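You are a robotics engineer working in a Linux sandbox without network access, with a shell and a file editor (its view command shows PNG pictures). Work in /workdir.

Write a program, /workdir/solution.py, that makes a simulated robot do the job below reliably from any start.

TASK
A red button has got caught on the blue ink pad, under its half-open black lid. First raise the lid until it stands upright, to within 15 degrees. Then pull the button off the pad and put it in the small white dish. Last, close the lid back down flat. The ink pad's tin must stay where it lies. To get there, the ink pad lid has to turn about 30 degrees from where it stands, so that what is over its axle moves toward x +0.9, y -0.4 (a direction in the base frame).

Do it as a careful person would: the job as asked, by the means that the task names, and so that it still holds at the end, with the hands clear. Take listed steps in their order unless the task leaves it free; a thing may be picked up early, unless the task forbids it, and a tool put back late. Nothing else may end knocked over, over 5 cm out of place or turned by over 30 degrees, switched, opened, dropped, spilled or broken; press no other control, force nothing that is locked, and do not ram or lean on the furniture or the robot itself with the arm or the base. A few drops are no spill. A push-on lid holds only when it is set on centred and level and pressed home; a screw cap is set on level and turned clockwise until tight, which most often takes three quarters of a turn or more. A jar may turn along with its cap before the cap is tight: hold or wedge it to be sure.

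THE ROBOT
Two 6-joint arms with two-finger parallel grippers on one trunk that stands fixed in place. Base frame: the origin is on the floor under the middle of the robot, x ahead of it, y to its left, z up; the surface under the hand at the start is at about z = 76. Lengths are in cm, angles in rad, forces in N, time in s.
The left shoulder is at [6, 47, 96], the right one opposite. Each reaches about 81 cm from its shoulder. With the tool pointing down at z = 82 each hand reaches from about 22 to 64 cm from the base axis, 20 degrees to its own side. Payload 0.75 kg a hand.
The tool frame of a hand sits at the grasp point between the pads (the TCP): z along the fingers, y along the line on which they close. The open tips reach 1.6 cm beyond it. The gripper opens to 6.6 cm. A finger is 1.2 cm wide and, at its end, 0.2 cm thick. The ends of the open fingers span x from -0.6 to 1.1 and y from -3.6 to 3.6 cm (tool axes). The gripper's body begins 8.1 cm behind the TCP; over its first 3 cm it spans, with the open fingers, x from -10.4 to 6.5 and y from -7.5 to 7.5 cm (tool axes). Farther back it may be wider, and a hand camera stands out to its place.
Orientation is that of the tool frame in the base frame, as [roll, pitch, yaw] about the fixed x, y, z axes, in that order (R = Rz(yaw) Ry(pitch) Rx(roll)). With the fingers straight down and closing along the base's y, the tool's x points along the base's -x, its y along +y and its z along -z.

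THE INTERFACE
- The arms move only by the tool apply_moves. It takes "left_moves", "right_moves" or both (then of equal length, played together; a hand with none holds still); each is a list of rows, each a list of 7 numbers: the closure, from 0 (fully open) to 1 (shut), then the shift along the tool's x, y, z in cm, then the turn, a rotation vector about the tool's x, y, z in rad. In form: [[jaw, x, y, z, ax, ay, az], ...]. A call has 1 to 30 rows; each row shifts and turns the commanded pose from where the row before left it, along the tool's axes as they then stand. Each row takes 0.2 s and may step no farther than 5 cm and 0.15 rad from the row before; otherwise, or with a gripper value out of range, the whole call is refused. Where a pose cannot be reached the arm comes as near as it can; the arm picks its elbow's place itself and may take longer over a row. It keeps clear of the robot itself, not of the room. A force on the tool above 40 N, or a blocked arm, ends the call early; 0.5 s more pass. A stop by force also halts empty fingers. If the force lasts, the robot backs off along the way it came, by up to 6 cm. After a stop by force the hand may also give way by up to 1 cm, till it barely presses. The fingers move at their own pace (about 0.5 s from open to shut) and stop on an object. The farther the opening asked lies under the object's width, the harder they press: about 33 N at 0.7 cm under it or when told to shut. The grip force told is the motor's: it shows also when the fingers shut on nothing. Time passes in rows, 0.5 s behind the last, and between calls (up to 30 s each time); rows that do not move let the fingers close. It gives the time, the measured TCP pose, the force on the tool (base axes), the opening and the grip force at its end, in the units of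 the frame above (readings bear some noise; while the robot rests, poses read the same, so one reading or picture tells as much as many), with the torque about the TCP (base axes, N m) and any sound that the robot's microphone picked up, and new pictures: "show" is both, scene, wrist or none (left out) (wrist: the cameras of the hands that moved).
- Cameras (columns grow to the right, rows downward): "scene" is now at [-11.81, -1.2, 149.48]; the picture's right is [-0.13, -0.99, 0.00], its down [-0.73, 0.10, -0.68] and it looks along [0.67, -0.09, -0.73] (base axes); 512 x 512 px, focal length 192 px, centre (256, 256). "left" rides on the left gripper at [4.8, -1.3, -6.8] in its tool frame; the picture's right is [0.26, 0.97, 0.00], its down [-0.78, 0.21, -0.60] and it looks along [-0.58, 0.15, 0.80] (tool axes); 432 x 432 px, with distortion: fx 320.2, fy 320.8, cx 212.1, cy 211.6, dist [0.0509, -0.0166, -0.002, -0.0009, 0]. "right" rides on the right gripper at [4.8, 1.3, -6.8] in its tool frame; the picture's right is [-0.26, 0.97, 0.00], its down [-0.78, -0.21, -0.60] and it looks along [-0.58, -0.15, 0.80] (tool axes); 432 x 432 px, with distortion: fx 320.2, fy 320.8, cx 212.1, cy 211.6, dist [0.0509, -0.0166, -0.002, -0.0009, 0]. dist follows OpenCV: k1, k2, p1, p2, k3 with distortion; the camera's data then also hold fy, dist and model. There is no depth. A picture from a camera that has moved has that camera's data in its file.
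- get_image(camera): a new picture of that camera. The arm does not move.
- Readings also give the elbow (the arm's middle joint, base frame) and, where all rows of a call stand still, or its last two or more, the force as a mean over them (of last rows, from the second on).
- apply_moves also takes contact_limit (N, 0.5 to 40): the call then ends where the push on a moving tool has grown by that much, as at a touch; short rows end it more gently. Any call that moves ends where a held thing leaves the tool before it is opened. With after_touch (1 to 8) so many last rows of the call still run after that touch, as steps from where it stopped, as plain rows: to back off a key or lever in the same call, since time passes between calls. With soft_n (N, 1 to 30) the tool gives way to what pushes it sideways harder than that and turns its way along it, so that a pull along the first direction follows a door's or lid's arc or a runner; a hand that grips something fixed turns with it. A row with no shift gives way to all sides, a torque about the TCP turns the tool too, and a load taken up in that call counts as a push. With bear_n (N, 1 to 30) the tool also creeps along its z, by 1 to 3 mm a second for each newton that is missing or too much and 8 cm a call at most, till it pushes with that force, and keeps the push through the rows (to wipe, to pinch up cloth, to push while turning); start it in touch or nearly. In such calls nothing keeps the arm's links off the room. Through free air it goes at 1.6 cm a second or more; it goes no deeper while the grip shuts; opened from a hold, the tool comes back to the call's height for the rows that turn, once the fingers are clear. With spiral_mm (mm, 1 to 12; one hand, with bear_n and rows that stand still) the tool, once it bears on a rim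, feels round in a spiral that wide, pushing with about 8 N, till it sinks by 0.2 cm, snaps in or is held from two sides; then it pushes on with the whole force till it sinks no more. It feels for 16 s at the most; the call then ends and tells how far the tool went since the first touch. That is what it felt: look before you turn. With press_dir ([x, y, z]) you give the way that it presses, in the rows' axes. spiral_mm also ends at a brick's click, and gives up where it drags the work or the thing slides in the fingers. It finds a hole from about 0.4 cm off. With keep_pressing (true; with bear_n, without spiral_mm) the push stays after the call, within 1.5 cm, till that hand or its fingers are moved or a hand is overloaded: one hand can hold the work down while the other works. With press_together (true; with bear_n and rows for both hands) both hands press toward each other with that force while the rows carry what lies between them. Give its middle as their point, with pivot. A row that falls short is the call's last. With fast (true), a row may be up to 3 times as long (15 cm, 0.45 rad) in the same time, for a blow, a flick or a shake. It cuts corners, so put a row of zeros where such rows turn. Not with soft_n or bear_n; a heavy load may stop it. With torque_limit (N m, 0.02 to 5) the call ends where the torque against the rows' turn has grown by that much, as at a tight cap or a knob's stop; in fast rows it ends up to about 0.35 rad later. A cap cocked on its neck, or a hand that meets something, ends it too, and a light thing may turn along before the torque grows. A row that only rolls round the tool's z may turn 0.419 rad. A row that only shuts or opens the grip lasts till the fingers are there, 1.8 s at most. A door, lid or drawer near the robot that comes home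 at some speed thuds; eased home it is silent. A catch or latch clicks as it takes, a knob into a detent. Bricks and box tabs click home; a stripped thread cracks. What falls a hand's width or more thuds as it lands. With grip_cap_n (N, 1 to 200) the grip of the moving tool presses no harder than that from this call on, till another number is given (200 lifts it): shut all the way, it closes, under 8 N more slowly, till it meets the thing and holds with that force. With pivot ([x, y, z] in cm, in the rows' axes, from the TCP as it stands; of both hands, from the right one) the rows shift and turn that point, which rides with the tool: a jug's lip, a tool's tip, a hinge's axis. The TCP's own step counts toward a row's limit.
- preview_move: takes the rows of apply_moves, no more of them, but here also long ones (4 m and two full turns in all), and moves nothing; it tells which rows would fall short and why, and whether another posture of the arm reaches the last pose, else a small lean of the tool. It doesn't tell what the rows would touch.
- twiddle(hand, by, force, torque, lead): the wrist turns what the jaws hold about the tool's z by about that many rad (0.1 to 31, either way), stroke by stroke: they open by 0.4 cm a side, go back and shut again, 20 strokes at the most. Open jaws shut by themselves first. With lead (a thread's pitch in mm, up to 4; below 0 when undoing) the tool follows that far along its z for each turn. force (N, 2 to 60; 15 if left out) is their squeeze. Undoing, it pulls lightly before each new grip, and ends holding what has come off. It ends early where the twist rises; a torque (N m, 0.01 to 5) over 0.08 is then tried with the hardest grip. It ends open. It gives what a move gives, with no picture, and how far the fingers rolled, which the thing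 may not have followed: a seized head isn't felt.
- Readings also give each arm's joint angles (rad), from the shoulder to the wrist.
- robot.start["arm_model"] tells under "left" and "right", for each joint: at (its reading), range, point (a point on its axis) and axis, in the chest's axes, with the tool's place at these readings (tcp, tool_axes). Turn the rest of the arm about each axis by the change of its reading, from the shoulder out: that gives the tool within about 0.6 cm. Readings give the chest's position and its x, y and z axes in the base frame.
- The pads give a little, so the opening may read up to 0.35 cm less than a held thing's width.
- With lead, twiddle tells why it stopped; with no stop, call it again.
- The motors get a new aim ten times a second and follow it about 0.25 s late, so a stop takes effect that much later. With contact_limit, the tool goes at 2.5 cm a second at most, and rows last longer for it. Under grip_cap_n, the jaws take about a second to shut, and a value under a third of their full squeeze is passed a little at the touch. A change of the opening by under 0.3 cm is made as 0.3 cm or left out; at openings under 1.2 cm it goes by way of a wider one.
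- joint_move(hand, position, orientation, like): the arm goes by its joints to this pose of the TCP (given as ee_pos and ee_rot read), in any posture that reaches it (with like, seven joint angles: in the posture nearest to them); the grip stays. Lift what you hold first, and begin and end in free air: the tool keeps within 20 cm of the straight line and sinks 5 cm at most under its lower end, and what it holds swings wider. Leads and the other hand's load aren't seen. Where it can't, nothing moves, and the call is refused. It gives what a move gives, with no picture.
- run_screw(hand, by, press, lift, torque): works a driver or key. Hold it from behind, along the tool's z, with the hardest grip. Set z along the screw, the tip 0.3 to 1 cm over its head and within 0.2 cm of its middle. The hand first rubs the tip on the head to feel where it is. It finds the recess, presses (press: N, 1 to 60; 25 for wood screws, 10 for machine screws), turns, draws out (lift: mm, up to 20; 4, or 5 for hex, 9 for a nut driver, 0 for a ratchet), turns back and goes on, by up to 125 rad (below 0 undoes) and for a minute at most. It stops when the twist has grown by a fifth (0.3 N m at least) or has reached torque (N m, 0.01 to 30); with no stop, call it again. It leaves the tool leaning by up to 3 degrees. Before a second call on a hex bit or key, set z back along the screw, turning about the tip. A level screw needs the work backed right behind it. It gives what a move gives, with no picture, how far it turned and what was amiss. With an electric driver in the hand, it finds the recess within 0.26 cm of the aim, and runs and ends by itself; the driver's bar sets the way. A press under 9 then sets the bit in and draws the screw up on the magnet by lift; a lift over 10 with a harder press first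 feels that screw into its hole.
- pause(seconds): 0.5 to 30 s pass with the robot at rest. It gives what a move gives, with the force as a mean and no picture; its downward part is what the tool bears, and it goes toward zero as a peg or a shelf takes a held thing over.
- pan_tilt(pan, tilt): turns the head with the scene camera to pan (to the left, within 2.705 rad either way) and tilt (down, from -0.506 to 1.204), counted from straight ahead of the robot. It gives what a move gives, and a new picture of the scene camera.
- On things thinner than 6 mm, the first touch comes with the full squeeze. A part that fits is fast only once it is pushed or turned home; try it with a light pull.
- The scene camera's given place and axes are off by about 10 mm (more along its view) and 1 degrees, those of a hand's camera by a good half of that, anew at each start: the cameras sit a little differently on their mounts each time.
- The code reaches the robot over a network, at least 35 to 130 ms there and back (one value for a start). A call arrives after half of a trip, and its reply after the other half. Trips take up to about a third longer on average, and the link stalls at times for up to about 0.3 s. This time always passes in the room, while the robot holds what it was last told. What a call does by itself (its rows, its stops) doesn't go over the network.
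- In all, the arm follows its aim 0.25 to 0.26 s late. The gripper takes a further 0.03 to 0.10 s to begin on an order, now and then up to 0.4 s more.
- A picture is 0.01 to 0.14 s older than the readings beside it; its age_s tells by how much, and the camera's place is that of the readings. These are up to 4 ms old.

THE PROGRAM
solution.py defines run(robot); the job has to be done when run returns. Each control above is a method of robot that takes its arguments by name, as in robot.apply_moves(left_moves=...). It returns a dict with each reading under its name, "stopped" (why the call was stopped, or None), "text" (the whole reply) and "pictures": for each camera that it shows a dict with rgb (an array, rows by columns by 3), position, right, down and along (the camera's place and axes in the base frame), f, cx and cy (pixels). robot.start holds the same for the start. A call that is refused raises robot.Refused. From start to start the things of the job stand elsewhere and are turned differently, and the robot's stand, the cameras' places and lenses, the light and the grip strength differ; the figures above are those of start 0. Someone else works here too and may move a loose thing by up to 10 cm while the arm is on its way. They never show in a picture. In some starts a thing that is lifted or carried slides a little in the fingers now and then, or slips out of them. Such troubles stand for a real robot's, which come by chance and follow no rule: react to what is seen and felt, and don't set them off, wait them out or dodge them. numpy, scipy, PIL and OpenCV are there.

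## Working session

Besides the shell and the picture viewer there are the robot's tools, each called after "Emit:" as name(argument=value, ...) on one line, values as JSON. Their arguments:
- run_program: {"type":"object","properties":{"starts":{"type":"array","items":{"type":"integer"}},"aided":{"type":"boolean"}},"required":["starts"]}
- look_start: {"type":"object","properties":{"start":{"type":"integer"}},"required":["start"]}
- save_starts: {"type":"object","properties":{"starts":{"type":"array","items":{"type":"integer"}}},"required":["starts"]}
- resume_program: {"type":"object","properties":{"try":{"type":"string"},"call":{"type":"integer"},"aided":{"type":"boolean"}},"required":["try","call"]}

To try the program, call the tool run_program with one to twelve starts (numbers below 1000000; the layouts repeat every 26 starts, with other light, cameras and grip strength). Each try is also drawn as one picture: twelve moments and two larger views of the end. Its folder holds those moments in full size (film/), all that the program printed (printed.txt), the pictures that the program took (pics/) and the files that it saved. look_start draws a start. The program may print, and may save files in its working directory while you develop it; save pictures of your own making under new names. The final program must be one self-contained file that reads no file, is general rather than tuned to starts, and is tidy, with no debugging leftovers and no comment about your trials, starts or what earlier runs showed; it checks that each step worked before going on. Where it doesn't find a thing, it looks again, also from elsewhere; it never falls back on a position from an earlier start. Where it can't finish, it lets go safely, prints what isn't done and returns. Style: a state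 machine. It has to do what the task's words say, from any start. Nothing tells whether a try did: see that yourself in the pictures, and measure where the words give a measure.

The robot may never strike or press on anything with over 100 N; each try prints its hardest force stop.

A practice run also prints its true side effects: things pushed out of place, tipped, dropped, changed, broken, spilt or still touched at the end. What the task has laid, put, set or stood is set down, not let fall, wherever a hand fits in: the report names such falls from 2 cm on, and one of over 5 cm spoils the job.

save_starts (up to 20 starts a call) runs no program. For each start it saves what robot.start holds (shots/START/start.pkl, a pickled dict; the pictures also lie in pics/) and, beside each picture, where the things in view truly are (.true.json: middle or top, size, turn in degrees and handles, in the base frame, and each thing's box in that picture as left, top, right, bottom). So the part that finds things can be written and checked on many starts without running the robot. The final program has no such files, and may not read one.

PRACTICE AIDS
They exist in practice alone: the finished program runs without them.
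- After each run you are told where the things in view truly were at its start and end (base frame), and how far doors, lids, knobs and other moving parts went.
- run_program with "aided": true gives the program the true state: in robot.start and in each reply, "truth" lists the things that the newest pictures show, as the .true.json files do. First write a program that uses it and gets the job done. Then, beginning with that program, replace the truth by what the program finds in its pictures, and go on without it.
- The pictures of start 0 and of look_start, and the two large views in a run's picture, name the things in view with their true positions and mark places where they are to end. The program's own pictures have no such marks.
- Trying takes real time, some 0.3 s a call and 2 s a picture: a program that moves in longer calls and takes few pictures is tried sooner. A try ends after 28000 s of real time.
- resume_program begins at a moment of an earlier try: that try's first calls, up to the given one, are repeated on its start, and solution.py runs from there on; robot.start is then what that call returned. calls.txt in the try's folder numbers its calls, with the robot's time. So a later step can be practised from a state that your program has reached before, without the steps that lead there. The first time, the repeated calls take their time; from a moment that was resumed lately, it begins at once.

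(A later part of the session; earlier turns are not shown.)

```bash
cd /workdir && cat src/a_head.py src/a2_const.py src/e_job.py
```

```text
"""Raise the ink pad's lid, move the button to the white dish, close the lid.

The arms' readings are off by about a centimetre and some degrees, so every
fine move is measured with the camera of the hand that makes it: against that
hand's own fingertips and against the known shape of the thing it works on.
Lengths are in cm, angles in rad unless a name says otherwise.
"""
from collections import Counter

import cv2
import numpy as np
from scipy.ndimage import gaussian_filter, gaussian_filter1d, map_coordinates
from scipy.spatial.transform import Rotation

rad = np.radians
UP = np.array([0.0, 0.0, 1.0])
FINGERS_DOWN = np.diag([-1.0, 1.0, -1.0])


# The hand. The tip frame has the tool's axes and lies midway between the fingers' ends.
TIP = [0.39, 0.0, 1.6]
FULL_OPENING = 6.6
FINGER_HALF_WIDTH, FINGER_THICKNESS = 0.48, 0.29
FINGER_FRONT, FINGER_BACK, FINGER_OUTSIDE, FINGER_INSIDE = 0.345, 0.207, 0.418, 0.095  # slopes of its faces
FINGER_HEEL = (0.7, 0.07)  # how far behind and below the tip a finger touches down
HAND_BODY = [[-10.8, -7.5, -12.7], [6.1, 7.5, -9.7]]
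HAND_CAMERA = [[2.4, -3.5, -9.7], [6.4, 3.5, -7.4]]

# The arm. Friction leaves each joint this far from its aim.
LAG_MIDDLE = [0.0, 0.012, -0.004, 0.001, 0.006, 0.0]
LAG_HALF_WIDTH = [0.0035, 0.019, 0.009, 0.003, 0.0045, 0.004]
LAG_DRIFT = [0.0012, 0.004, 0.004, 0.0012, 0.0025, 0.0012]
LEAST_TURN = [0.0007, 0.0007, 0.0012, 0.002, 0.002, 0.003]
RESERVE = 1.8  # of the arm's stretch
ROW_TIME = 0.2
BRISK, STEADY, GENTLE = 18.0, 9.0, 3.0  # cm/s
SINK_STEP = 0.15
GRIP_FORCE = 20.0

# The things, as boxes (two corners) or rings (middle radius, half thickness).
TABLE = 76.0
TIN = [[-3.6, -5.5, 0.0], [3.6, 5.5, 0.83]]
FELT = [[-3.12, -5.04, 0.83], [3.12, 5.04, 1.2]]
LID = [[-7.4, -5.53, 0.03], [-0.13, 5.53, 0.77]]
HINGE = [3.75, 0.0, 0.8]
OPENS_TOWARD = [0.9, -0.4, 0.0]
BUTTON = (0.895, 0.2)
DISH_RIM = (4.38, 0.12)
DISH_HEIGHT, DISH_DEPTH, DISH_FOOT = 3.1, 2.1, 2.6

# Places of the fingertips.
PARKING = [26.0, 31.0, 97.0]
OVERHEAD = TABLE + 11.5
CARRYING, HOVERING = TABLE + 4.7, TABLE + 5.8
PAD_LOOKOUTS = [[-10, 0, 12.5], [-16, 0, 20], [-10, 0, 12.5], [-12, 4, 15], [-12, -4, 15]]  # in the pad's frame
TABLE_LOOKOUTS = [[28, 16, 102], [28, 2, 102], [18, 8, 102]]  # y toward the hand's own side

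# The job.
UPRIGHT, UPRIGHT_RANGE, FLAT = rad(93), (rad(86), rad(100)), rad(3)
PUSH_LEAN, MOST_LEAN = rad(26), rad(42)
PICK_OPENING = 3.0
GRIP_AHEAD = (0.05, 0.3)  # of the button, upright and leaning: a leaning finger is lowest at its heel
MOST_VISITS = 16


# ---------------------------------------------------------------- room for the hand

def hand_points(opening):
    """Points all over the fingers and the underside of the hand, in the tip frame."""
    finger = np.concatenate([finger_corners(opening, depth) for depth in (0, 0.5, 1, 1.6, 2.3, 3, 4, 5, 6, 7, 8.5)])
    undersides = [np.stack(np.meshgrid(*np.linspace(low[:2], high[:2], 8).T, high[2]), -1).reshape(-1, 3)
                  for low, high in (HAND_BODY, HAND_CAMERA)]
    return np.concatenate([finger, finger * [1, -1, 1], *undersides])


def gap_to_box(points, box):
    return np.linalg.norm(np.maximum(np.maximum(box[0] - points, points - box[1]), 0), axis=1).min()


def gap_to_dish(points, dish):
    above = points[:, 2] - dish[2]
    radius = np.interp(above, [-DISH_HEIGHT, -1.0], [DISH_FOOT, sum(DISH_RIM)])
    return np.maximum(np.linalg.norm((points - dish)[:, :2], axis=1) - radius, above).min()


def lookout(point, axes):
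    """A pose with these axes from which the hand's camera sees point between the open fingers."""
    return Pose(point - 8 * forward_of(axes) + 10 * UP, axes)


# ---------------------------------------------------------------- the job

class Job:
    """The state machine. Each state does one step, checks it, and returns the next state."""

    STEPS = ("raise the lid", "put the button in the dish", "close the lid")

    def __init__(self, robot):
        self.robot, self.hands = robot, [Hand(robot, side) for side in ("left", "right")]
        self.pad, self.lid = None, rad(60)
        self.button, self.dish = None, None
        self.pick_lean = 0.0
        self.calibrated, self.done, self.visits = False, set(), Counter()

    def run(self):
        state = self.calibrate
        while state is not None:
            self.visits[state.__name__] += 1
            if self.visits[state.__name__] > MOST_VISITS:
                state = self.give_up
            print("==", state.__name__)  # DEV
            try:
                state = state()
            except (Trouble, self.robot.Refused) as trouble:
                print(f"{state.__name__}: {trouble}")
                state = None if state == self.give_up else self.recover
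        left = [step for step in self.STEPS if step not in self.done]
        print("Not done: " + "; ".join(left) if left else "Done.")

    # ------------------------------------------------------------ states

    def calibrate(self):
        """Park the hands, and find where each camera sits from its picture of the fingers."""
        for hand in self.hands:
            hand.set_opening(FULL_OPENING)
            hand.travel(hand.home)
        for hand in self.hands:
            fits = []
            for shift in ([0, 0, 0], [-4, 0, -6], [-2, -0.3 * hand.home.p[1], -6]):
                if fits:
                    hand.travel(hand.home.moved(shift))
                view = hand.look()
                view.fingers = None
                fits.append(find_fingers(view, hand.mount, hand.opening))
                print("      fingers", fits[-1].params, fits[-1].support)  # DEV
                if fits[-1].support > 0.9:
                    break
            hand.mount = Pose(max(fits, key=Fit.merit).params, hand.mount.R)
        self.calibrated = True
        return self.find_pad

    def find_pad(self):
        for view in self.surveys():
            for felt in felts_in(view):
                self.pad = felt
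                if self.in_reach(felt.p) and self.inspect_pad(self.lid_hand()):
                    return self.next_step()
        self.pad = None
        print("The ink pad is nowhere to be seen.")
        return self.give_up

    def raise_lid(self):
        """Turn the lid toward upright with the fingertips, unless the last look found it so."""
        low, high = UPRIGHT_RANGE
        if low < self.lid < high:
            self.done.add("raise the lid")
            return self.next_step()
        if self.lid < rad(30):
            print("The lid lies too low to get a finger under it.")
            return self.give_up
        hand = self.lid_hand()
        if self.lid < low:
            self.push_lid(hand, UPRIGHT)
        else:
            self.pull_lid(hand, UPRIGHT + rad(3))
        self.lid = UPRIGHT
        return self.raise_lid if self.inspect_pad(hand) else self.find_pad

    def find_dish(self):
        for view in self.surveys():
            dish, score = dishes_in(view, self.pad.p, 32, 0.0)[0]
            print("      dish", dish, score)  # DEV
            if score > 0.24:
                errors = [felt.p - self.pad.p for felt in felts_in(view) if apart(felt.p, self.pad.p) < 5]
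                self.dish = dish - (errors[0] if errors else 0)
                return self.next_step()
        print("The dish is nowhere to be seen.")
        return self.give_up

    def find_button(self):
        """Look where the button was last, then at every red spot, and tell whether it is in the dish."""
        for guess in self.button_guesses():
            hand = max(self.hands, key=lambda hand: self.aptness(hand, guess))
            axes = hand.tip.R if apart(hand.tip.p, guess) < 6 else attitude(hand.outward(guess))
            self.bring(hand, lookout(guess, axes))
            view = hand.look()
            if self.measure_button(view, guess, 15):
                if apart(self.button, guess) > 5:
                    return self.find_button
                if self.lies_in_dish(view):
                    self.done.add("put the button in the dish")
                    return self.close_lid
                return self.grasp
        print("The button is nowhere to be seen.")
        return self.give_up

    def grasp(self):
        """Bring the fingertips down beside the button by sight, take it by its rim and lift it."""
        hand, pose = self.choose_grasp()
        if not hand.righted and not self.on_pad(self.button):
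            self.inspect_pad(hand)
        self.bring(hand, lookout(self.button, pose.R))
        view = hand.look()
        if self.on_pad(self.button) and not (self.measure_pad(hand, view) and abs(self.lid - rad(90)) < rad(14)):
            self.done.discard("raise the lid")
            return self.find_pad
        if not self.measure_button(view, self.button, 4):
            return self.find_button
        self.pick_lean = lean_of(pose.R)
        ahead = forward_of(pose.R) * np.interp(self.pick_lean, rad([0, 10]), GRIP_AHEAD)
        hand.set_opening(PICK_OPENING)
        hand.travel(Pose(self.button + 3 * UP, pose.R))
        for _ in range(4):
            if not self.measure_button(hand.look(), self.button, 1.5):
                return self.recover
            if apart(hand.tip.p, self.button + ahead) < 0.3 and hand.tip.p[2] < self.button[2] + 1.5:
                break
            hand.settle(Pose(self.button + ahead + UP, pose.R), 0.25)
        touch = self.button + ahead + UP * (FINGER_HEEL[1] + FINGER_HEEL[0] * np.sin(self.pick_lean) - BUTTON[1])
        hand.move(Pose(touch + 0.5 * UP, pose.R), GENTLE)
        hand.feel_down(touch[2], 0.4)
        view = hand.look(); self.measure_button(view, self.button, 1.5); print("      LOW", hand.side, "lean", np.degrees(self.pick_lean).round(), "touch", touch, "tip", hand.tip.p, "button in tip frame", hand.tip.local(self.button))  # DEV
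        hand.set_opening(2 * sum(BUTTON) + 0.4, 2)
        hand.set_opening(0.0, 4)
        print("      gripped", hand.opening, hand.tip.p, hand.force)  # DEV
        if not hand.holds_button():
            return self.recover
        hand.move(hand.leaned_into_reach(Pose(at_height(hand.tip.p, CARRYING), pose.R)), GENTLE)
        return self.carry if hand.holds_button() else self.recover

    def carry(self):
        """Take the button to the dish, low above the table, and measure the dish from there."""
        hand = self.holder()
        pose = self.choose_release(hand, self.dish - DISH_DEPTH * UP)[1]
        if pose is None:
            return self.hand_on
        expected, back = self.dish, -forward_of(pose.R)
        self.carry_to(hand, Pose(at_height(expected, HOVERING) + 3 * back, pose.R))
        if not self.measure_dish(hand.look(), expected, 12):
            hand.move(hand.leaned_into_reach(Pose(expected + 7 * back + 6 * UP, pose.R)), STEADY)
            if not self.measure_dish(hand.look(), expected, 12):
                self.dish = None
                return self.find_dish
        if not hand.holds_button():
            return self.recover
        return self.set_down if apart(self.dish, expected) < 2.5 else self.carry

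    def set_down(self):
        hand = self.holder()
        hand.settle(Pose(self.dish + 1.8 * UP, hand.tip.R), 0.6, STEADY)
        self.release(hand, self.dish - DISH_DEPTH * UP, 0.3)
        return self.find_button

    def hand_on(self):
        """Lay the button on the table between the arms, for the one that reaches the dish."""
        self.lay_aside(self.holder())
        return self.find_button

    def close_lid(self):
        """Pull the lid over till it drops, and press it flat if it stays ajar."""
        hand = self.lid_hand()
        if not self.inspect_pad(hand):
            return self.find_pad
        if self.lid < FLAT:
            self.done.add("close the lid")
            return self.withdraw
        self.pull_lid(hand, rad(35) if self.lid > rad(60) else rad(-2))
        self.lid = 0.0
        return self.close_lid

    def withdraw(self):
        for hand in self.hands:
            self.park(hand)

    def recover(self):
        """Open any hand that is empty, lift it clear, and take up the job where it stands."""
        for hand in self.hands:
            if hand.closure == 1.0 and not hand.holds_button():
                self.button = at_height(hand.tip.p, TABLE + 0.8)
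                hand.move(hand.leaned_into_reach(hand.tip.moved(0.5 * UP)), GENTLE)
                hand.set_opening(PICK_OPENING)
            height = CARRYING if hand.holds_button() else OVERHEAD
            if hand.tip.p[2] < height - 1:
                hand.move(hand.leaned_into_reach(Pose(at_height(hand.tip.p, height), hand.tip.R)), STEADY)
        return self.next_step()

    def give_up(self):
        """Lay down what is held and draw the hands back."""
        if self.holder():
            self.lay_aside(self.holder())
        return self.withdraw()

    def next_step(self):
        if not self.calibrated:
            return self.calibrate
        if self.pad is None:
            return self.find_pad
        if "raise the lid" not in self.done:
            return self.raise_lid
        if "put the button in the dish" in self.done:
            return self.close_lid
        if self.dish is None:
            return self.find_dish
        if self.holder():
            return self.carry
        return self.grasp if self.button is not None and not self.visits["grasp"] else self.find_button

    # ------------------------------------------------------------ looking

    def surveys(self):
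        """Views of the table: from the head, straight and turned, then from the empty hands."""
        for pan in (0.0, 0.3, -0.3):
            for hand in self.hands:
                self.park(hand)
            yield View(self.robot.pan_tilt(pan=pan, tilt=0.95)["pictures"]["scene"])
        for hand in self.hands:
            for place in TABLE_LOOKOUTS if not hand.holds_button() else []:
                self.bring(hand, Pose(place * np.sign(hand.home.p), attitude(0.0)))
                yield hand.look()

    def button_guesses(self):
        last = self.pad.place([0, 0, FELT[1][2]]) if self.button is None else self.button
        yield last
        for view in self.surveys():
            spots = [spot for spot in buttons_in(view, TABLE + 0.8) if apart(spot, last) < 30 and self.in_reach(spot)]
            yield from sorted(spots, key=lambda spot: apart(spot, last))[:2]

    def inspect_pad(self, hand):
        """Measure the pad from in front of it; where that fails, from other places."""
        for place in PAD_LOOKOUTS:
            self.bring(hand, Pose(self.pad.place(place), attitude(self.pad_heading())))
            view = hand.look()
            if self.measure_pad(hand, view) and apart(hand.tip.p, self.pad.place(place)) < 4:
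                if self.button is None:
                    self.measure_button(view, self.pad.place([0, 0, FELT[1][2]]), 6)
                return True
        return False

    def measure_pad(self, hand, view):
        """Take the pad's place and the lid's angle from a view.

        The pad lies level on the table, so the view also rights the hand's height and tilt.
        """
        fit = fit_pad(view, self.pad, self.lid)
        print("      pad fit", round(fit.support, 2), fit.count, fit.params[:3], np.degrees(fit.params[3:]))  # DEV
        if fit.support < 0.75 or fit.count < 80:
            return False
        tip_at_pad = fit.model.camera_at(fit.params) * hand.mount.inverse()
        axes = hand.tip.R @ tip_at_pad.R.T
        heading = turn(UP * bearing(axes[:, 0] + np.cross(axes[:, 1], UP)))
        hand.right_to(Pose(at_height(hand.tip.p, TABLE + tip_at_pad.p[2]), heading @ tip_at_pad.R))
        self.pad, self.lid = hand.tip * tip_at_pad.inverse(), fit.params[6]
        view.pose = hand.tip * hand.mount
        print("      pad", self.pad.p, round(np.degrees(self.pad_heading()), 1), "righting", hand.righting.p, np.degrees(turn_between(np.eye(3), hand.righting.R)))  # DEV
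        return True

    def measure_button(self, view, near, within):
        for spot in sorted(buttons_in(view, near[2]), key=lambda spot: apart(spot, near)):
            if apart(spot, near) < within and np.linalg.norm(spot - view.pose.p) < 30:
                fit = fit_button(view, spot)
                print("      button fit", round(fit.support, 2), fit.count, fit.params[:3], np.degrees(fit.params[3:]))  # DEV
                if fit.support > 0.86 and fit.count > 45 and -1.5 < fit.params[2] - TABLE < DISH_HEIGHT + 1:
                    self.button = fit.params[:3]
                    return True
        return False

    def measure_dish(self, view, near, within):
        fits = [fit_dish(view, spot) for spot, score in dishes_in(view, near, within, 0.6) if score > 0.12]
        for fit in sorted(fits, key=Fit.merit, reverse=True):
            print("      dish fit", round(fit.support, 2), fit.count, fit.params[:3], np.degrees(fit.params[3:]))  # DEV
            if fit.support > 0.58 and fit.count >= 35:
                self.dish = fit.params[:3]
                return True
        return False

    def lies_in_dish(self, view):
        """Whether this view's line of sight to the button ends on the dish's floor."""
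        self.measure_dish(view, self.button, 8)
        spot = view.on_level(view.pixels(view.pose.local(self.button)), self.dish[2] - DISH_DEPTH + BUTTON[1])
        print("      in dish?", spot - self.dish)  # DEV
        return apart(spot, self.dish) < DISH_FOOT + 0.6

    # ------------------------------------------------------------ choosing

    def holder(self):
        return next((hand for hand in self.hands if hand.holds_button()), None)

    def pad_heading(self):
        return bearing(self.pad.R[:, 0])

    def on_pad(self, point):
        return (np.abs(self.pad.local(point)[:2]) < TIN[1][:2]).all()

    def in_reach(self, point):
        return any(hand.reaches(Pose(point, attitude(hand.outward(point), MOST_LEAN))) for hand in self.hands)

    def aptness(self, hand, point):
        """How well a hand is placed for a point: by its reach, and by being there already."""
        return hand.chain.slack(Pose(point, FINGERS_DOWN)) + 20 * (apart(hand.tip.p, point) < 6)

    def lid_hand(self):
        pose = Pose(self.pad.place(HINGE), attitude(self.pad_heading(), PUSH_LEAN))
        return max(self.hands, key=lambda hand: hand.chain.slack(pose))

    def room(self, pose, opening):
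        """The hand's least distance from the lid, and from the tin and the dish unless it works in them."""
        points = pose.place(hand_points(opening))
        gaps = [gap_to_box((self.pad * lid_frame(self.lid)).local(points), LID)]
        if not self.on_pad(pose.p):
            gaps.append(gap_to_box(self.pad.local(points), TIN))
        if self.dish is not None and apart(pose.p, self.dish) > DISH_FOOT:
            gaps.append(gap_to_dish(points, self.dish))
        return min(gaps)

    def choose_pose(self, hand, point, heading, lean):
        """The cost and the pose nearest to this heading and lean that reaches point with room to spare."""
        options = [(np.inf, None)]
        for swing in rad(np.arange(-90, 91, 15)):
            for tilt in np.linspace(0, MOST_LEAN, 15):
                pose = Pose(point, attitude(heading + swing, tilt))
                if hand.reaches(pose):
                    cramped = max(0.0, 1.0 - self.room(pose, PICK_OPENING))
                    options.append((abs(tilt - lean) + 0.2 * abs(swing) + cramped, pose))
        return min(options, key=lambda option: option[0])

    def choose_release(self, hand, point):
        return self.choose_pose(hand, point, (hand.outward(point) + hand.outward(self.button)) / 2, self.pick_lean)

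    def choose_grasp(self):
        """The hand and pose that suit the button best, and if possible the dish too."""
        options = []
        for hand in self.hands:
            heading = self.pad_heading() if self.on_pad(self.button) else hand.outward(self.button)
            cost, pose = self.choose_pose(hand, self.button, heading, 0.0)
            onward = self.choose_release(hand, self.dish - DISH_DEPTH * UP)[0]
            print("      option", hand.side, round(cost, 2), round(onward, 2), pose and (round(np.degrees(bearing(np.cross(pose.R[:, 1], UP)))), round(np.degrees(lean_of(pose.R))), self.room(pose, PICK_OPENING)))  # DEV
            options.append((cost + 0.5 * min(onward, 2.0), hand, pose))
        cost, hand, pose = min(options, key=lambda option: option[0])
        if pose is None:
            raise Trouble("neither hand reaches the button")
        return hand, pose

    # ------------------------------------------------------------ moving

    def park(self, hand):
        if apart(hand.tip.p, hand.home.p) < 3:
            return
        if hand.holds_button():
            self.carry_to(hand, Pose(at_height(hand.home.p, CARRYING), attitude(hand.outward(hand.home.p))))
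        else:
            hand.travel(hand.home)

    def bring(self, hand, pose):
        """Park the other hand, and take this one to a pose, wide open."""
        for other in self.hands:
            if other is not hand:
                self.park(other)
        hand.travel(pose)
        if hand.closure > 0:
            hand.set_opening(FULL_OPENING, 2)

    def push_lid(self, hand, angle):
        """Turn the lid up to angle with the open fingers' fronts against its rim, either side of its tab.

        The fronts slope back a little and slide upward on the rim, so that it can't jam and shove the tin.
        """
        axes, slope = attitude(self.pad_heading(), PUSH_LEAN), np.tan(PUSH_LEAN - np.arctan(FINGER_FRONT))

        def against(angle, gap=0.0):
            rim, overlap = lid_frame(angle).place([LID[0][0], 0, 0]), np.interp(angle, rad([60, 90]), [2.0, 1.5])
            place = rim + [overlap * slope - FINGER_HALF_WIDTH - gap, 0.0, -overlap]
            return hand.leaned_into_reach(Pose(self.pad.place(place), axes))

        hand.move(against(self.lid, 3.0), STEADY)
        hand.settle(against(self.lid, 1.0), 0.5)
        hand.follow([against(self.lid, 0.5)] + [against(now) for now in np.arange(self.lid, angle, rad(2))]
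                    + [against(angle)] * 2)
        hand.move(against(angle, 3.0), STEADY)

    def pull_lid(self, hand, angle):
        """Turn the lid down to angle with the fingertips on its top face."""
        axes = attitude(self.pad_heading())

        def against(angle, gap=0.0):
            place = lid_frame(angle).place([LID[0][0] + 1.8, 0.0, LID[1][2] + FINGER_HALF_WIDTH * np.sin(angle) + gap])
            return hand.leaned_into_reach(Pose(self.pad.place(place), axes))

        hand.set_opening(1.5)
        hand.travel(against(self.lid, 3.0))
        hand.settle(against(self.lid, 2.0), 0.5)
        hand.follow([against(self.lid, gap) for gap in (1.5, 1.0, 0.5)]
                    + [against(now) for now in np.arange(self.lid, angle, rad(-3))] + [against(angle)])
        hand.move(against(angle, 2.0), GENTLE)

    def carry_to(self, hand, goal):
        """Carry the button low: straight, or round the front of the pad, or else over the top."""
        start, goal = hand.tip, hand.leaned_into_reach(goal)
        front = [self.pad.place([-5.0, y, CARRYING - TABLE])
                 for y in (self.pad.local(start.p)[1], np.clip(self.pad.local(goal.p)[1], -12, 12))]
        for corners in ([], front[:1], front):
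            stops = [start, *(hand.leaned_into_reach(Pose(corner, start.R)) for corner in corners), goal]
            rooms = [self.room(here.toward(there, part), hand.opening)
                     for here, there in zip(stops, stops[1:]) for part in np.linspace(0, 1, 12)]
            print("      route", len(corners), np.round(rooms, 1))  # DEV
            if min(rooms) > min(1.0, rooms[0] - 0.05, rooms[-1] - 0.05):
                for stop in stops[1:]:
                    hand.move(stop, STEADY)
                return
        hand.travel(goal)

    def release(self, hand, floor, doubt):
        """Set the held button down on a level surface, whose height may be off by doubt, and let go."""
        axes = hand.tip.R
        dip = sum(BUTTON) * abs(np.sin(lean_of(axes) - self.pick_lean))
        touch = floor + UP * (dip + BUTTON[1])
        hand.move(Pose(touch + UP * (doubt + 0.15), axes), GENTLE)
        hand.feel_down(touch[2], doubt)
        self.button = at_height(hand.tip.p, floor[2] + BUTTON[1])
        hand.set_opening(hand.opening + 0.6, 2)
        hand.set_opening(PICK_OPENING)
        hand.move(hand.leaned_into_reach(hand.tip.moved(4 * UP)), GENTLE)

    def lay_aside(self, hand):
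        """Set the button on the bare table, at a place that both arms reach."""
        things = [thing for thing in (self.pad.p, self.dish) if thing is not None]
        places = [np.array([x, y, TABLE]) for x in (30.0, 24.0) for y in (0.0, 6.0, -6.0)]
        place = max(places, key=lambda place: min(14, *(apart(place, thing) for thing in things)))
        pose = self.choose_release(hand, place)[1]
        self.carry_to(hand, Pose(at_height(place, CARRYING), pose.R))
        self.release(hand, place, 1.0)


def run(robot):
    Job(robot).run()
```

```bash
cd /workdir && cat src/b_geom.py src/d_hand.py
```

```text
# ---------------------------------------------------------------- geometry

def turn(vector):
    return Rotation.from_rotvec(vector).as_matrix()


def turn_between(start, end):
    """The rotation vector, in base axes, that takes one orientation to another."""
    return Rotation.from_matrix(end @ start.T).as_rotvec()


def unit(vector):
    return vector / np.maximum(np.linalg.norm(vector, axis=-1, keepdims=True), 1e-12)


def bearing(vector):
    return np.arctan2(vector[1], vector[0])


def level(angle):
    return np.array([np.cos(angle), np.sin(angle), 0.0])


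def apart(first, second):
    return np.linalg.norm(np.subtract(first, second)[:2])


def at_height(point, height):
    return np.array([*point[:2], height])


def attitude(heading, lean=0.0):
    """Tool axes with the camera looking along heading and the fingers leaning that way."""
    return turn(UP * heading) @ turn([0.0, -lean, 0.0]) @ FINGERS_DOWN


def forward_of(axes):
    """The level direction in which the camera of a tool with these axes looks."""
    return unit(np.cross(axes[:, 1], UP))


def lean_of(axes):
    return np.arctan2(np.hypot(axes[0, 2], axes[1, 2]), -axes[2, 2])


class Pose:
    """A frame: its origin p and its axes, the columns of R."""

    def __init__(self, p, R):
        self.p, self.R = np.array(p, float), np.array(R, float)

    def __mul__(self, other):
        return Pose(self.place(other.p), self.R @ other.R)

    def inverse(self):
        return Pose(-self.p @ self.R, self.R.T)

    def place(self, points):
        return np.asarray(points) @ self.R.T + self.p

    def local(self, points):
        return (np.asarray(points) - self.p) @ self.R

    def moved(self, shift, rotation=(0.0, 0.0, 0.0)):
        return Pose(self.p + shift, turn(rotation) @ self.R)

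    def toward(self, other, part):
        return self.moved((other.p - self.p) * part, turn_between(self.R, other.R) * part)


class Chain:
    """Kinematics of one arm, in the frame of its readings."""

    def __init__(self, model, chest):
        self.joints = [i for i, (low, high) in enumerate(model["range"]) if high > low]
        self.zero, self.limits, points, axes = (
            np.array(model[key], float)[self.joints] for key in ("at", "range", "point", "axis"))
        self.points, self.axes = chest.place(points), unit(axes @ chest.R.T)
        tool_axes = Rotation.from_matrix(np.transpose(model["tool_axes"])).as_matrix()
        self.tool = chest * Pose(model["tcp"], tool_axes)
        self.shoulder = self.points[1]
        self.wrist = self.tool.local(self.points[4])
        self.span = np.linalg.norm(np.diff(self.points[[1, 2, 4]], axis=0), axis=1).sum()

    def forward(self, angles):
        """The tool's pose and its Jacobian."""
        frame, points, axes = Pose(np.zeros(3), np.eye(3)), [], []
        turns = turn(self.axes * (angles - self.zero)[:, None])
        for point, axis, R in zip(self.points, self.axes, turns):
            points.append(frame.place(point))
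            axes.append(frame.R @ axis)
            frame = frame * Pose(point - R @ point, R)
        tool = frame * self.tool
        return tool, np.hstack([np.cross(axes, tool.p - np.array(points)), axes]).T

    def inverse(self, pose, seed):
        """The joint angles next to seed that reach pose, or None."""
        angles = np.array(seed, float)
        for _ in range(40):
            tool, jacobian = self.forward(angles)
            miss = np.r_[pose.p - tool.p, turn_between(tool.R, pose.R)]
            if np.abs(miss).max() < 1e-4:
                inside = (angles > self.limits[:, 0]) & (angles < self.limits[:, 1])
                return angles if inside.all() else None
            step = np.linalg.lstsq(jacobian, miss, rcond=None)[0]
            angles += step * min(1.0, 0.3 / np.abs(step).max())
        return None

    def slack(self, pose):
        """How much farther the wrist could be stretched at this pose."""
        return self.span - np.linalg.norm(pose.place(self.wrist) - self.shoulder)



# ---------------------------------------------------------------- the arms

class Trouble(Exception):
    """A step did not go as planned."""


class Friction:
    """How far each joint rests from its aim: a middle, less a half width against its last way."""

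    def __init__(self):
        self.values = np.column_stack([LAG_MIDDLE, LAG_HALF_WIDTH])
        self.doubt = np.array([np.diag([2 * drift, 0.2 * half]) ** 2 for drift, half in zip(LAG_DRIFT, LAG_HALF_WIDTH)])

    def lag(self, ways):
        return self.values[:, 0] - self.values[:, 1] * ways

    def learn(self, ways, lags, swing):
        """Take in the lags read after a move that turned some joint by swing."""
        self.doubt[:, 0, 0] += (np.array(LAG_DRIFT) * (0.4 + 5 * swing)) ** 2
        for joint in np.flatnonzero(ways):
            row, doubt = np.array([1.0, -ways[joint]]), self.doubt[joint]
            gain = doubt @ row / (row @ doubt @ row + 1.5e-3 ** 2)
            self.values[joint] += gain * (lags[joint] - row @ self.values[joint])
            doubt -= np.outer(gain, row @ doubt)


class Hand:
    """One arm, steered by the pose of its fingertips: the reading, righted by what its camera saw."""

    def __init__(self, robot, side):
        start = robot.start
        self.robot, self.side = robot, side
        self.chain = Chain(start["arm_model"][side], Pose(start["chest position"], np.transpose(start["chest axes"])))
        self.friction, self.righting, self.righted = Friction(), Pose(np.zeros(3), np.eye(3)), False
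        self.note(start)
        self.aim, self.closure = self.reading, 0.0
        self.mount = self.tip.inverse() * View(start["pictures"][side]).pose
        self.home = Pose(np.multiply(PARKING, [1, np.sign(self.chain.shoulder[1]), 1]), attitude(0.0, rad(-15)))

    def note(self, reply):
        axes = Rotation.from_euler("xyz", reply[f"{self.side}_ee_rot"]).as_matrix()
        self.reading = Pose(reply[f"{self.side}_ee_pos"], axes)
        self.opening = reply[f"{self.side}_gripper_width"]
        self.force = np.round(reply[f"{self.side}_ft_force"]).astype(int)  # DEV
        rough = np.array(reply[f"{self.side}_joint angles"])[self.chain.joints]
        exact = self.chain.inverse(self.reading, rough)
        self.angles = rough if exact is None else exact

    @property
    def tip(self):
        return Pose(self.reading.place(TIP) + self.righting.p, self.righting.R @ self.reading.R)

    def right_to(self, tip):
        """Take this as the fingertips' true pose."""
        self.righting = Pose(tip.p - self.reading.place(TIP), tip.R @ self.reading.R.T)
        self.righted = True

    def reading_at(self, tip):
        axes = self.righting.R.T @ tip.R
        return Pose(tip.p - self.righting.p - axes @ TIP, axes)

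    def holds_button(self):
        return self.closure == 1.0 and 0.6 < self.opening / (2 * sum(BUTTON)) < 1.2

    def outward(self, point):
        return bearing(point - self.chain.shoulder)

    def reaches(self, tip):
        return self.chain.slack(self.reading_at(tip)) > RESERVE

    def leaned_into_reach(self, tip):
        """This pose, with the fingers leaning away from the shoulder as far as it takes."""
        axis = np.cross(level(self.outward(tip.p)), UP)
        for lean in rad(np.arange(0, 61, 2)):
            if self.reaches(tip.moved(0.0, axis * lean)):
                break
        return tip.moved(0.0, axis * lean)

    def look(self):
        reply = self.robot.get_image(camera=self.side)
        view = View(reply["pictures"][self.side], self.tip * self.mount)
        view.fingers = Fingers(view, self.mount, self.opening)
        return view

    def rows_to(self, goal):
        """The rows that take the commanded pose to goal."""
        start, change, rows = self.aim, self.aim.inverse() * goal, []
        count = int(1 + max(np.linalg.norm(change.p) / 4.9, np.linalg.norm(turn_between(np.eye(3), change.R)) / 0.145))
        for part in np.arange(1, count + 1) / count:
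            aim = start.toward(goal, part)
            step, self.aim = self.aim.inverse() * aim, aim
            rows.append([self.closure, *step.p.tolist(), *turn_between(np.eye(3), step.R).tolist()])
        return rows

    def play(self, rows, **options):
        for first in range(0, len(rows), 30):
            reply = self.robot.apply_moves(**{f"{self.side}_moves": rows[first:first + 30]}, **options)
            self.note(reply)
            if reply["stopped"]:
                self.aim = self.reading
                raise Trouble(f"the {self.side} hand was stopped: {reply['stopped']}")

    def rest(self):
        return [self.closure] + [0.0] * 6

    def solve(self, tip, seed):
        angles = self.chain.inverse(self.reading_at(tip), seed)
        if angles is None:
            raise Trouble(f"the {self.side} hand can't reach {tip.p.round(1)}")
        return angles

    def follow(self, path):
        """Take the tip through these poses, a row each, aiming past them by the joints' friction."""
        course = [self.angles]
        for tip in path:
            course.append(self.solve(tip, course[-1]))
        rows, run = [], np.zeros(6)
        for before, after in zip(course, course[1:]):
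            run = np.where((after - before) * run >= 0, run, 0.0) + after - before
            ways = np.sign(run) * (np.abs(run) > LEAST_TURN)
            aimed = after - self.friction.lag(ways)
            rows += self.rows_to(self.chain.forward(aimed)[0])
        self.play(rows + [self.rest()])
        self.friction.learn(ways, self.angles - aimed, np.abs(course[-1] - course[0])[:5].max())
        print(f"        {self.side[0]} {len(rows):2d} at {self.tip.p} err {self.tip.p - path[-1].p} {np.degrees(turn_between(path[-1].R, self.tip.R)).round(1)} lag {np.rint((self.angles - aimed) * 1e3).astype(int)} ways {ways.astype(int)} open {self.opening} F {self.force}")  # DEV

    def move(self, goal, speed=BRISK):
        """Go straight to goal, starting and ending softly."""
        start = self.tip
        length = max(np.linalg.norm(goal.p - start.p), 20 * np.linalg.norm(turn_between(start.R, goal.R)))
        count = int(1 + np.pi / 2 * length / (speed * ROW_TIME))
        self.follow([start.toward(goal, (1 - np.cos(np.pi * k / count)) / 2) for k in range(1, count + 1)])

    def settle(self, goal, within, speed=GENTLE):
        """Move to goal, and once or twice more if the tip came to rest farther off than within."""
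        for _ in range(3):
            self.move(goal, speed)
            if np.linalg.norm(self.tip.p - goal.p) < within:
                break

    def feel_down(self, height, doubt):
        """Go down in small steps till the tip stays behind at a touch, due within doubt of this height."""
        step = self.solve(self.tip.moved(-SINK_STEP * UP), self.angles) - self.angles
        aimed = self.angles - self.friction.lag(np.sign(step) * (4 * np.abs(step) > LEAST_TURN))
        behind, touched = 0.0, False
        while not touched and self.tip.p[2] > height - doubt - SINK_STEP:
            before, aimed = self.tip.p[2], aimed + step
            self.play(self.rows_to(self.chain.forward(aimed)[0]) + [self.rest()])
            sunk = before - self.tip.p[2]
            behind = max(0.0, behind + SINK_STEP - sunk)
            print(f"        sink {sunk:.2f} behind {behind:.2f} at {self.tip.p} to {height:.2f} F {self.force}")  # DEV
            stalled = sunk < 0.3 * SINK_STEP and self.tip.p[2] < height + doubt
            touched = behind > (0.2 if stalled else 0.7)
        self.play(self.rows_to(self.aim.moved(behind * UP)))

    def travel(self, goal):
        """Go to goal over the top of everything."""
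        start = self.tip
        if np.linalg.norm((goal.p - start.p)[:2]) > 3:
            if start.p[2] < OVERHEAD - 1:
                self.move(self.leaned_into_reach(Pose([*start.p[:2], OVERHEAD], start.R)))
            if goal.p[2] < OVERHEAD - 1:
                self.move(self.leaned_into_reach(Pose([*goal.p[:2], OVERHEAD], goal.R)))
        self.move(self.leaned_into_reach(goal))

    def set_opening(self, opening, rows=1):
        """Open or shut the fingers over some rows."""
        closures = np.linspace(1 - self.opening / FULL_OPENING, 1 - opening / FULL_OPENING, rows + 1)[1:].clip(0, 1)
        self.closure = float(closures[-1])
        self.play([[float(closure)] + [0.0] * 6 for closure in (*closures, self.closure)], grip_cap_n=GRIP_FORCE)
```

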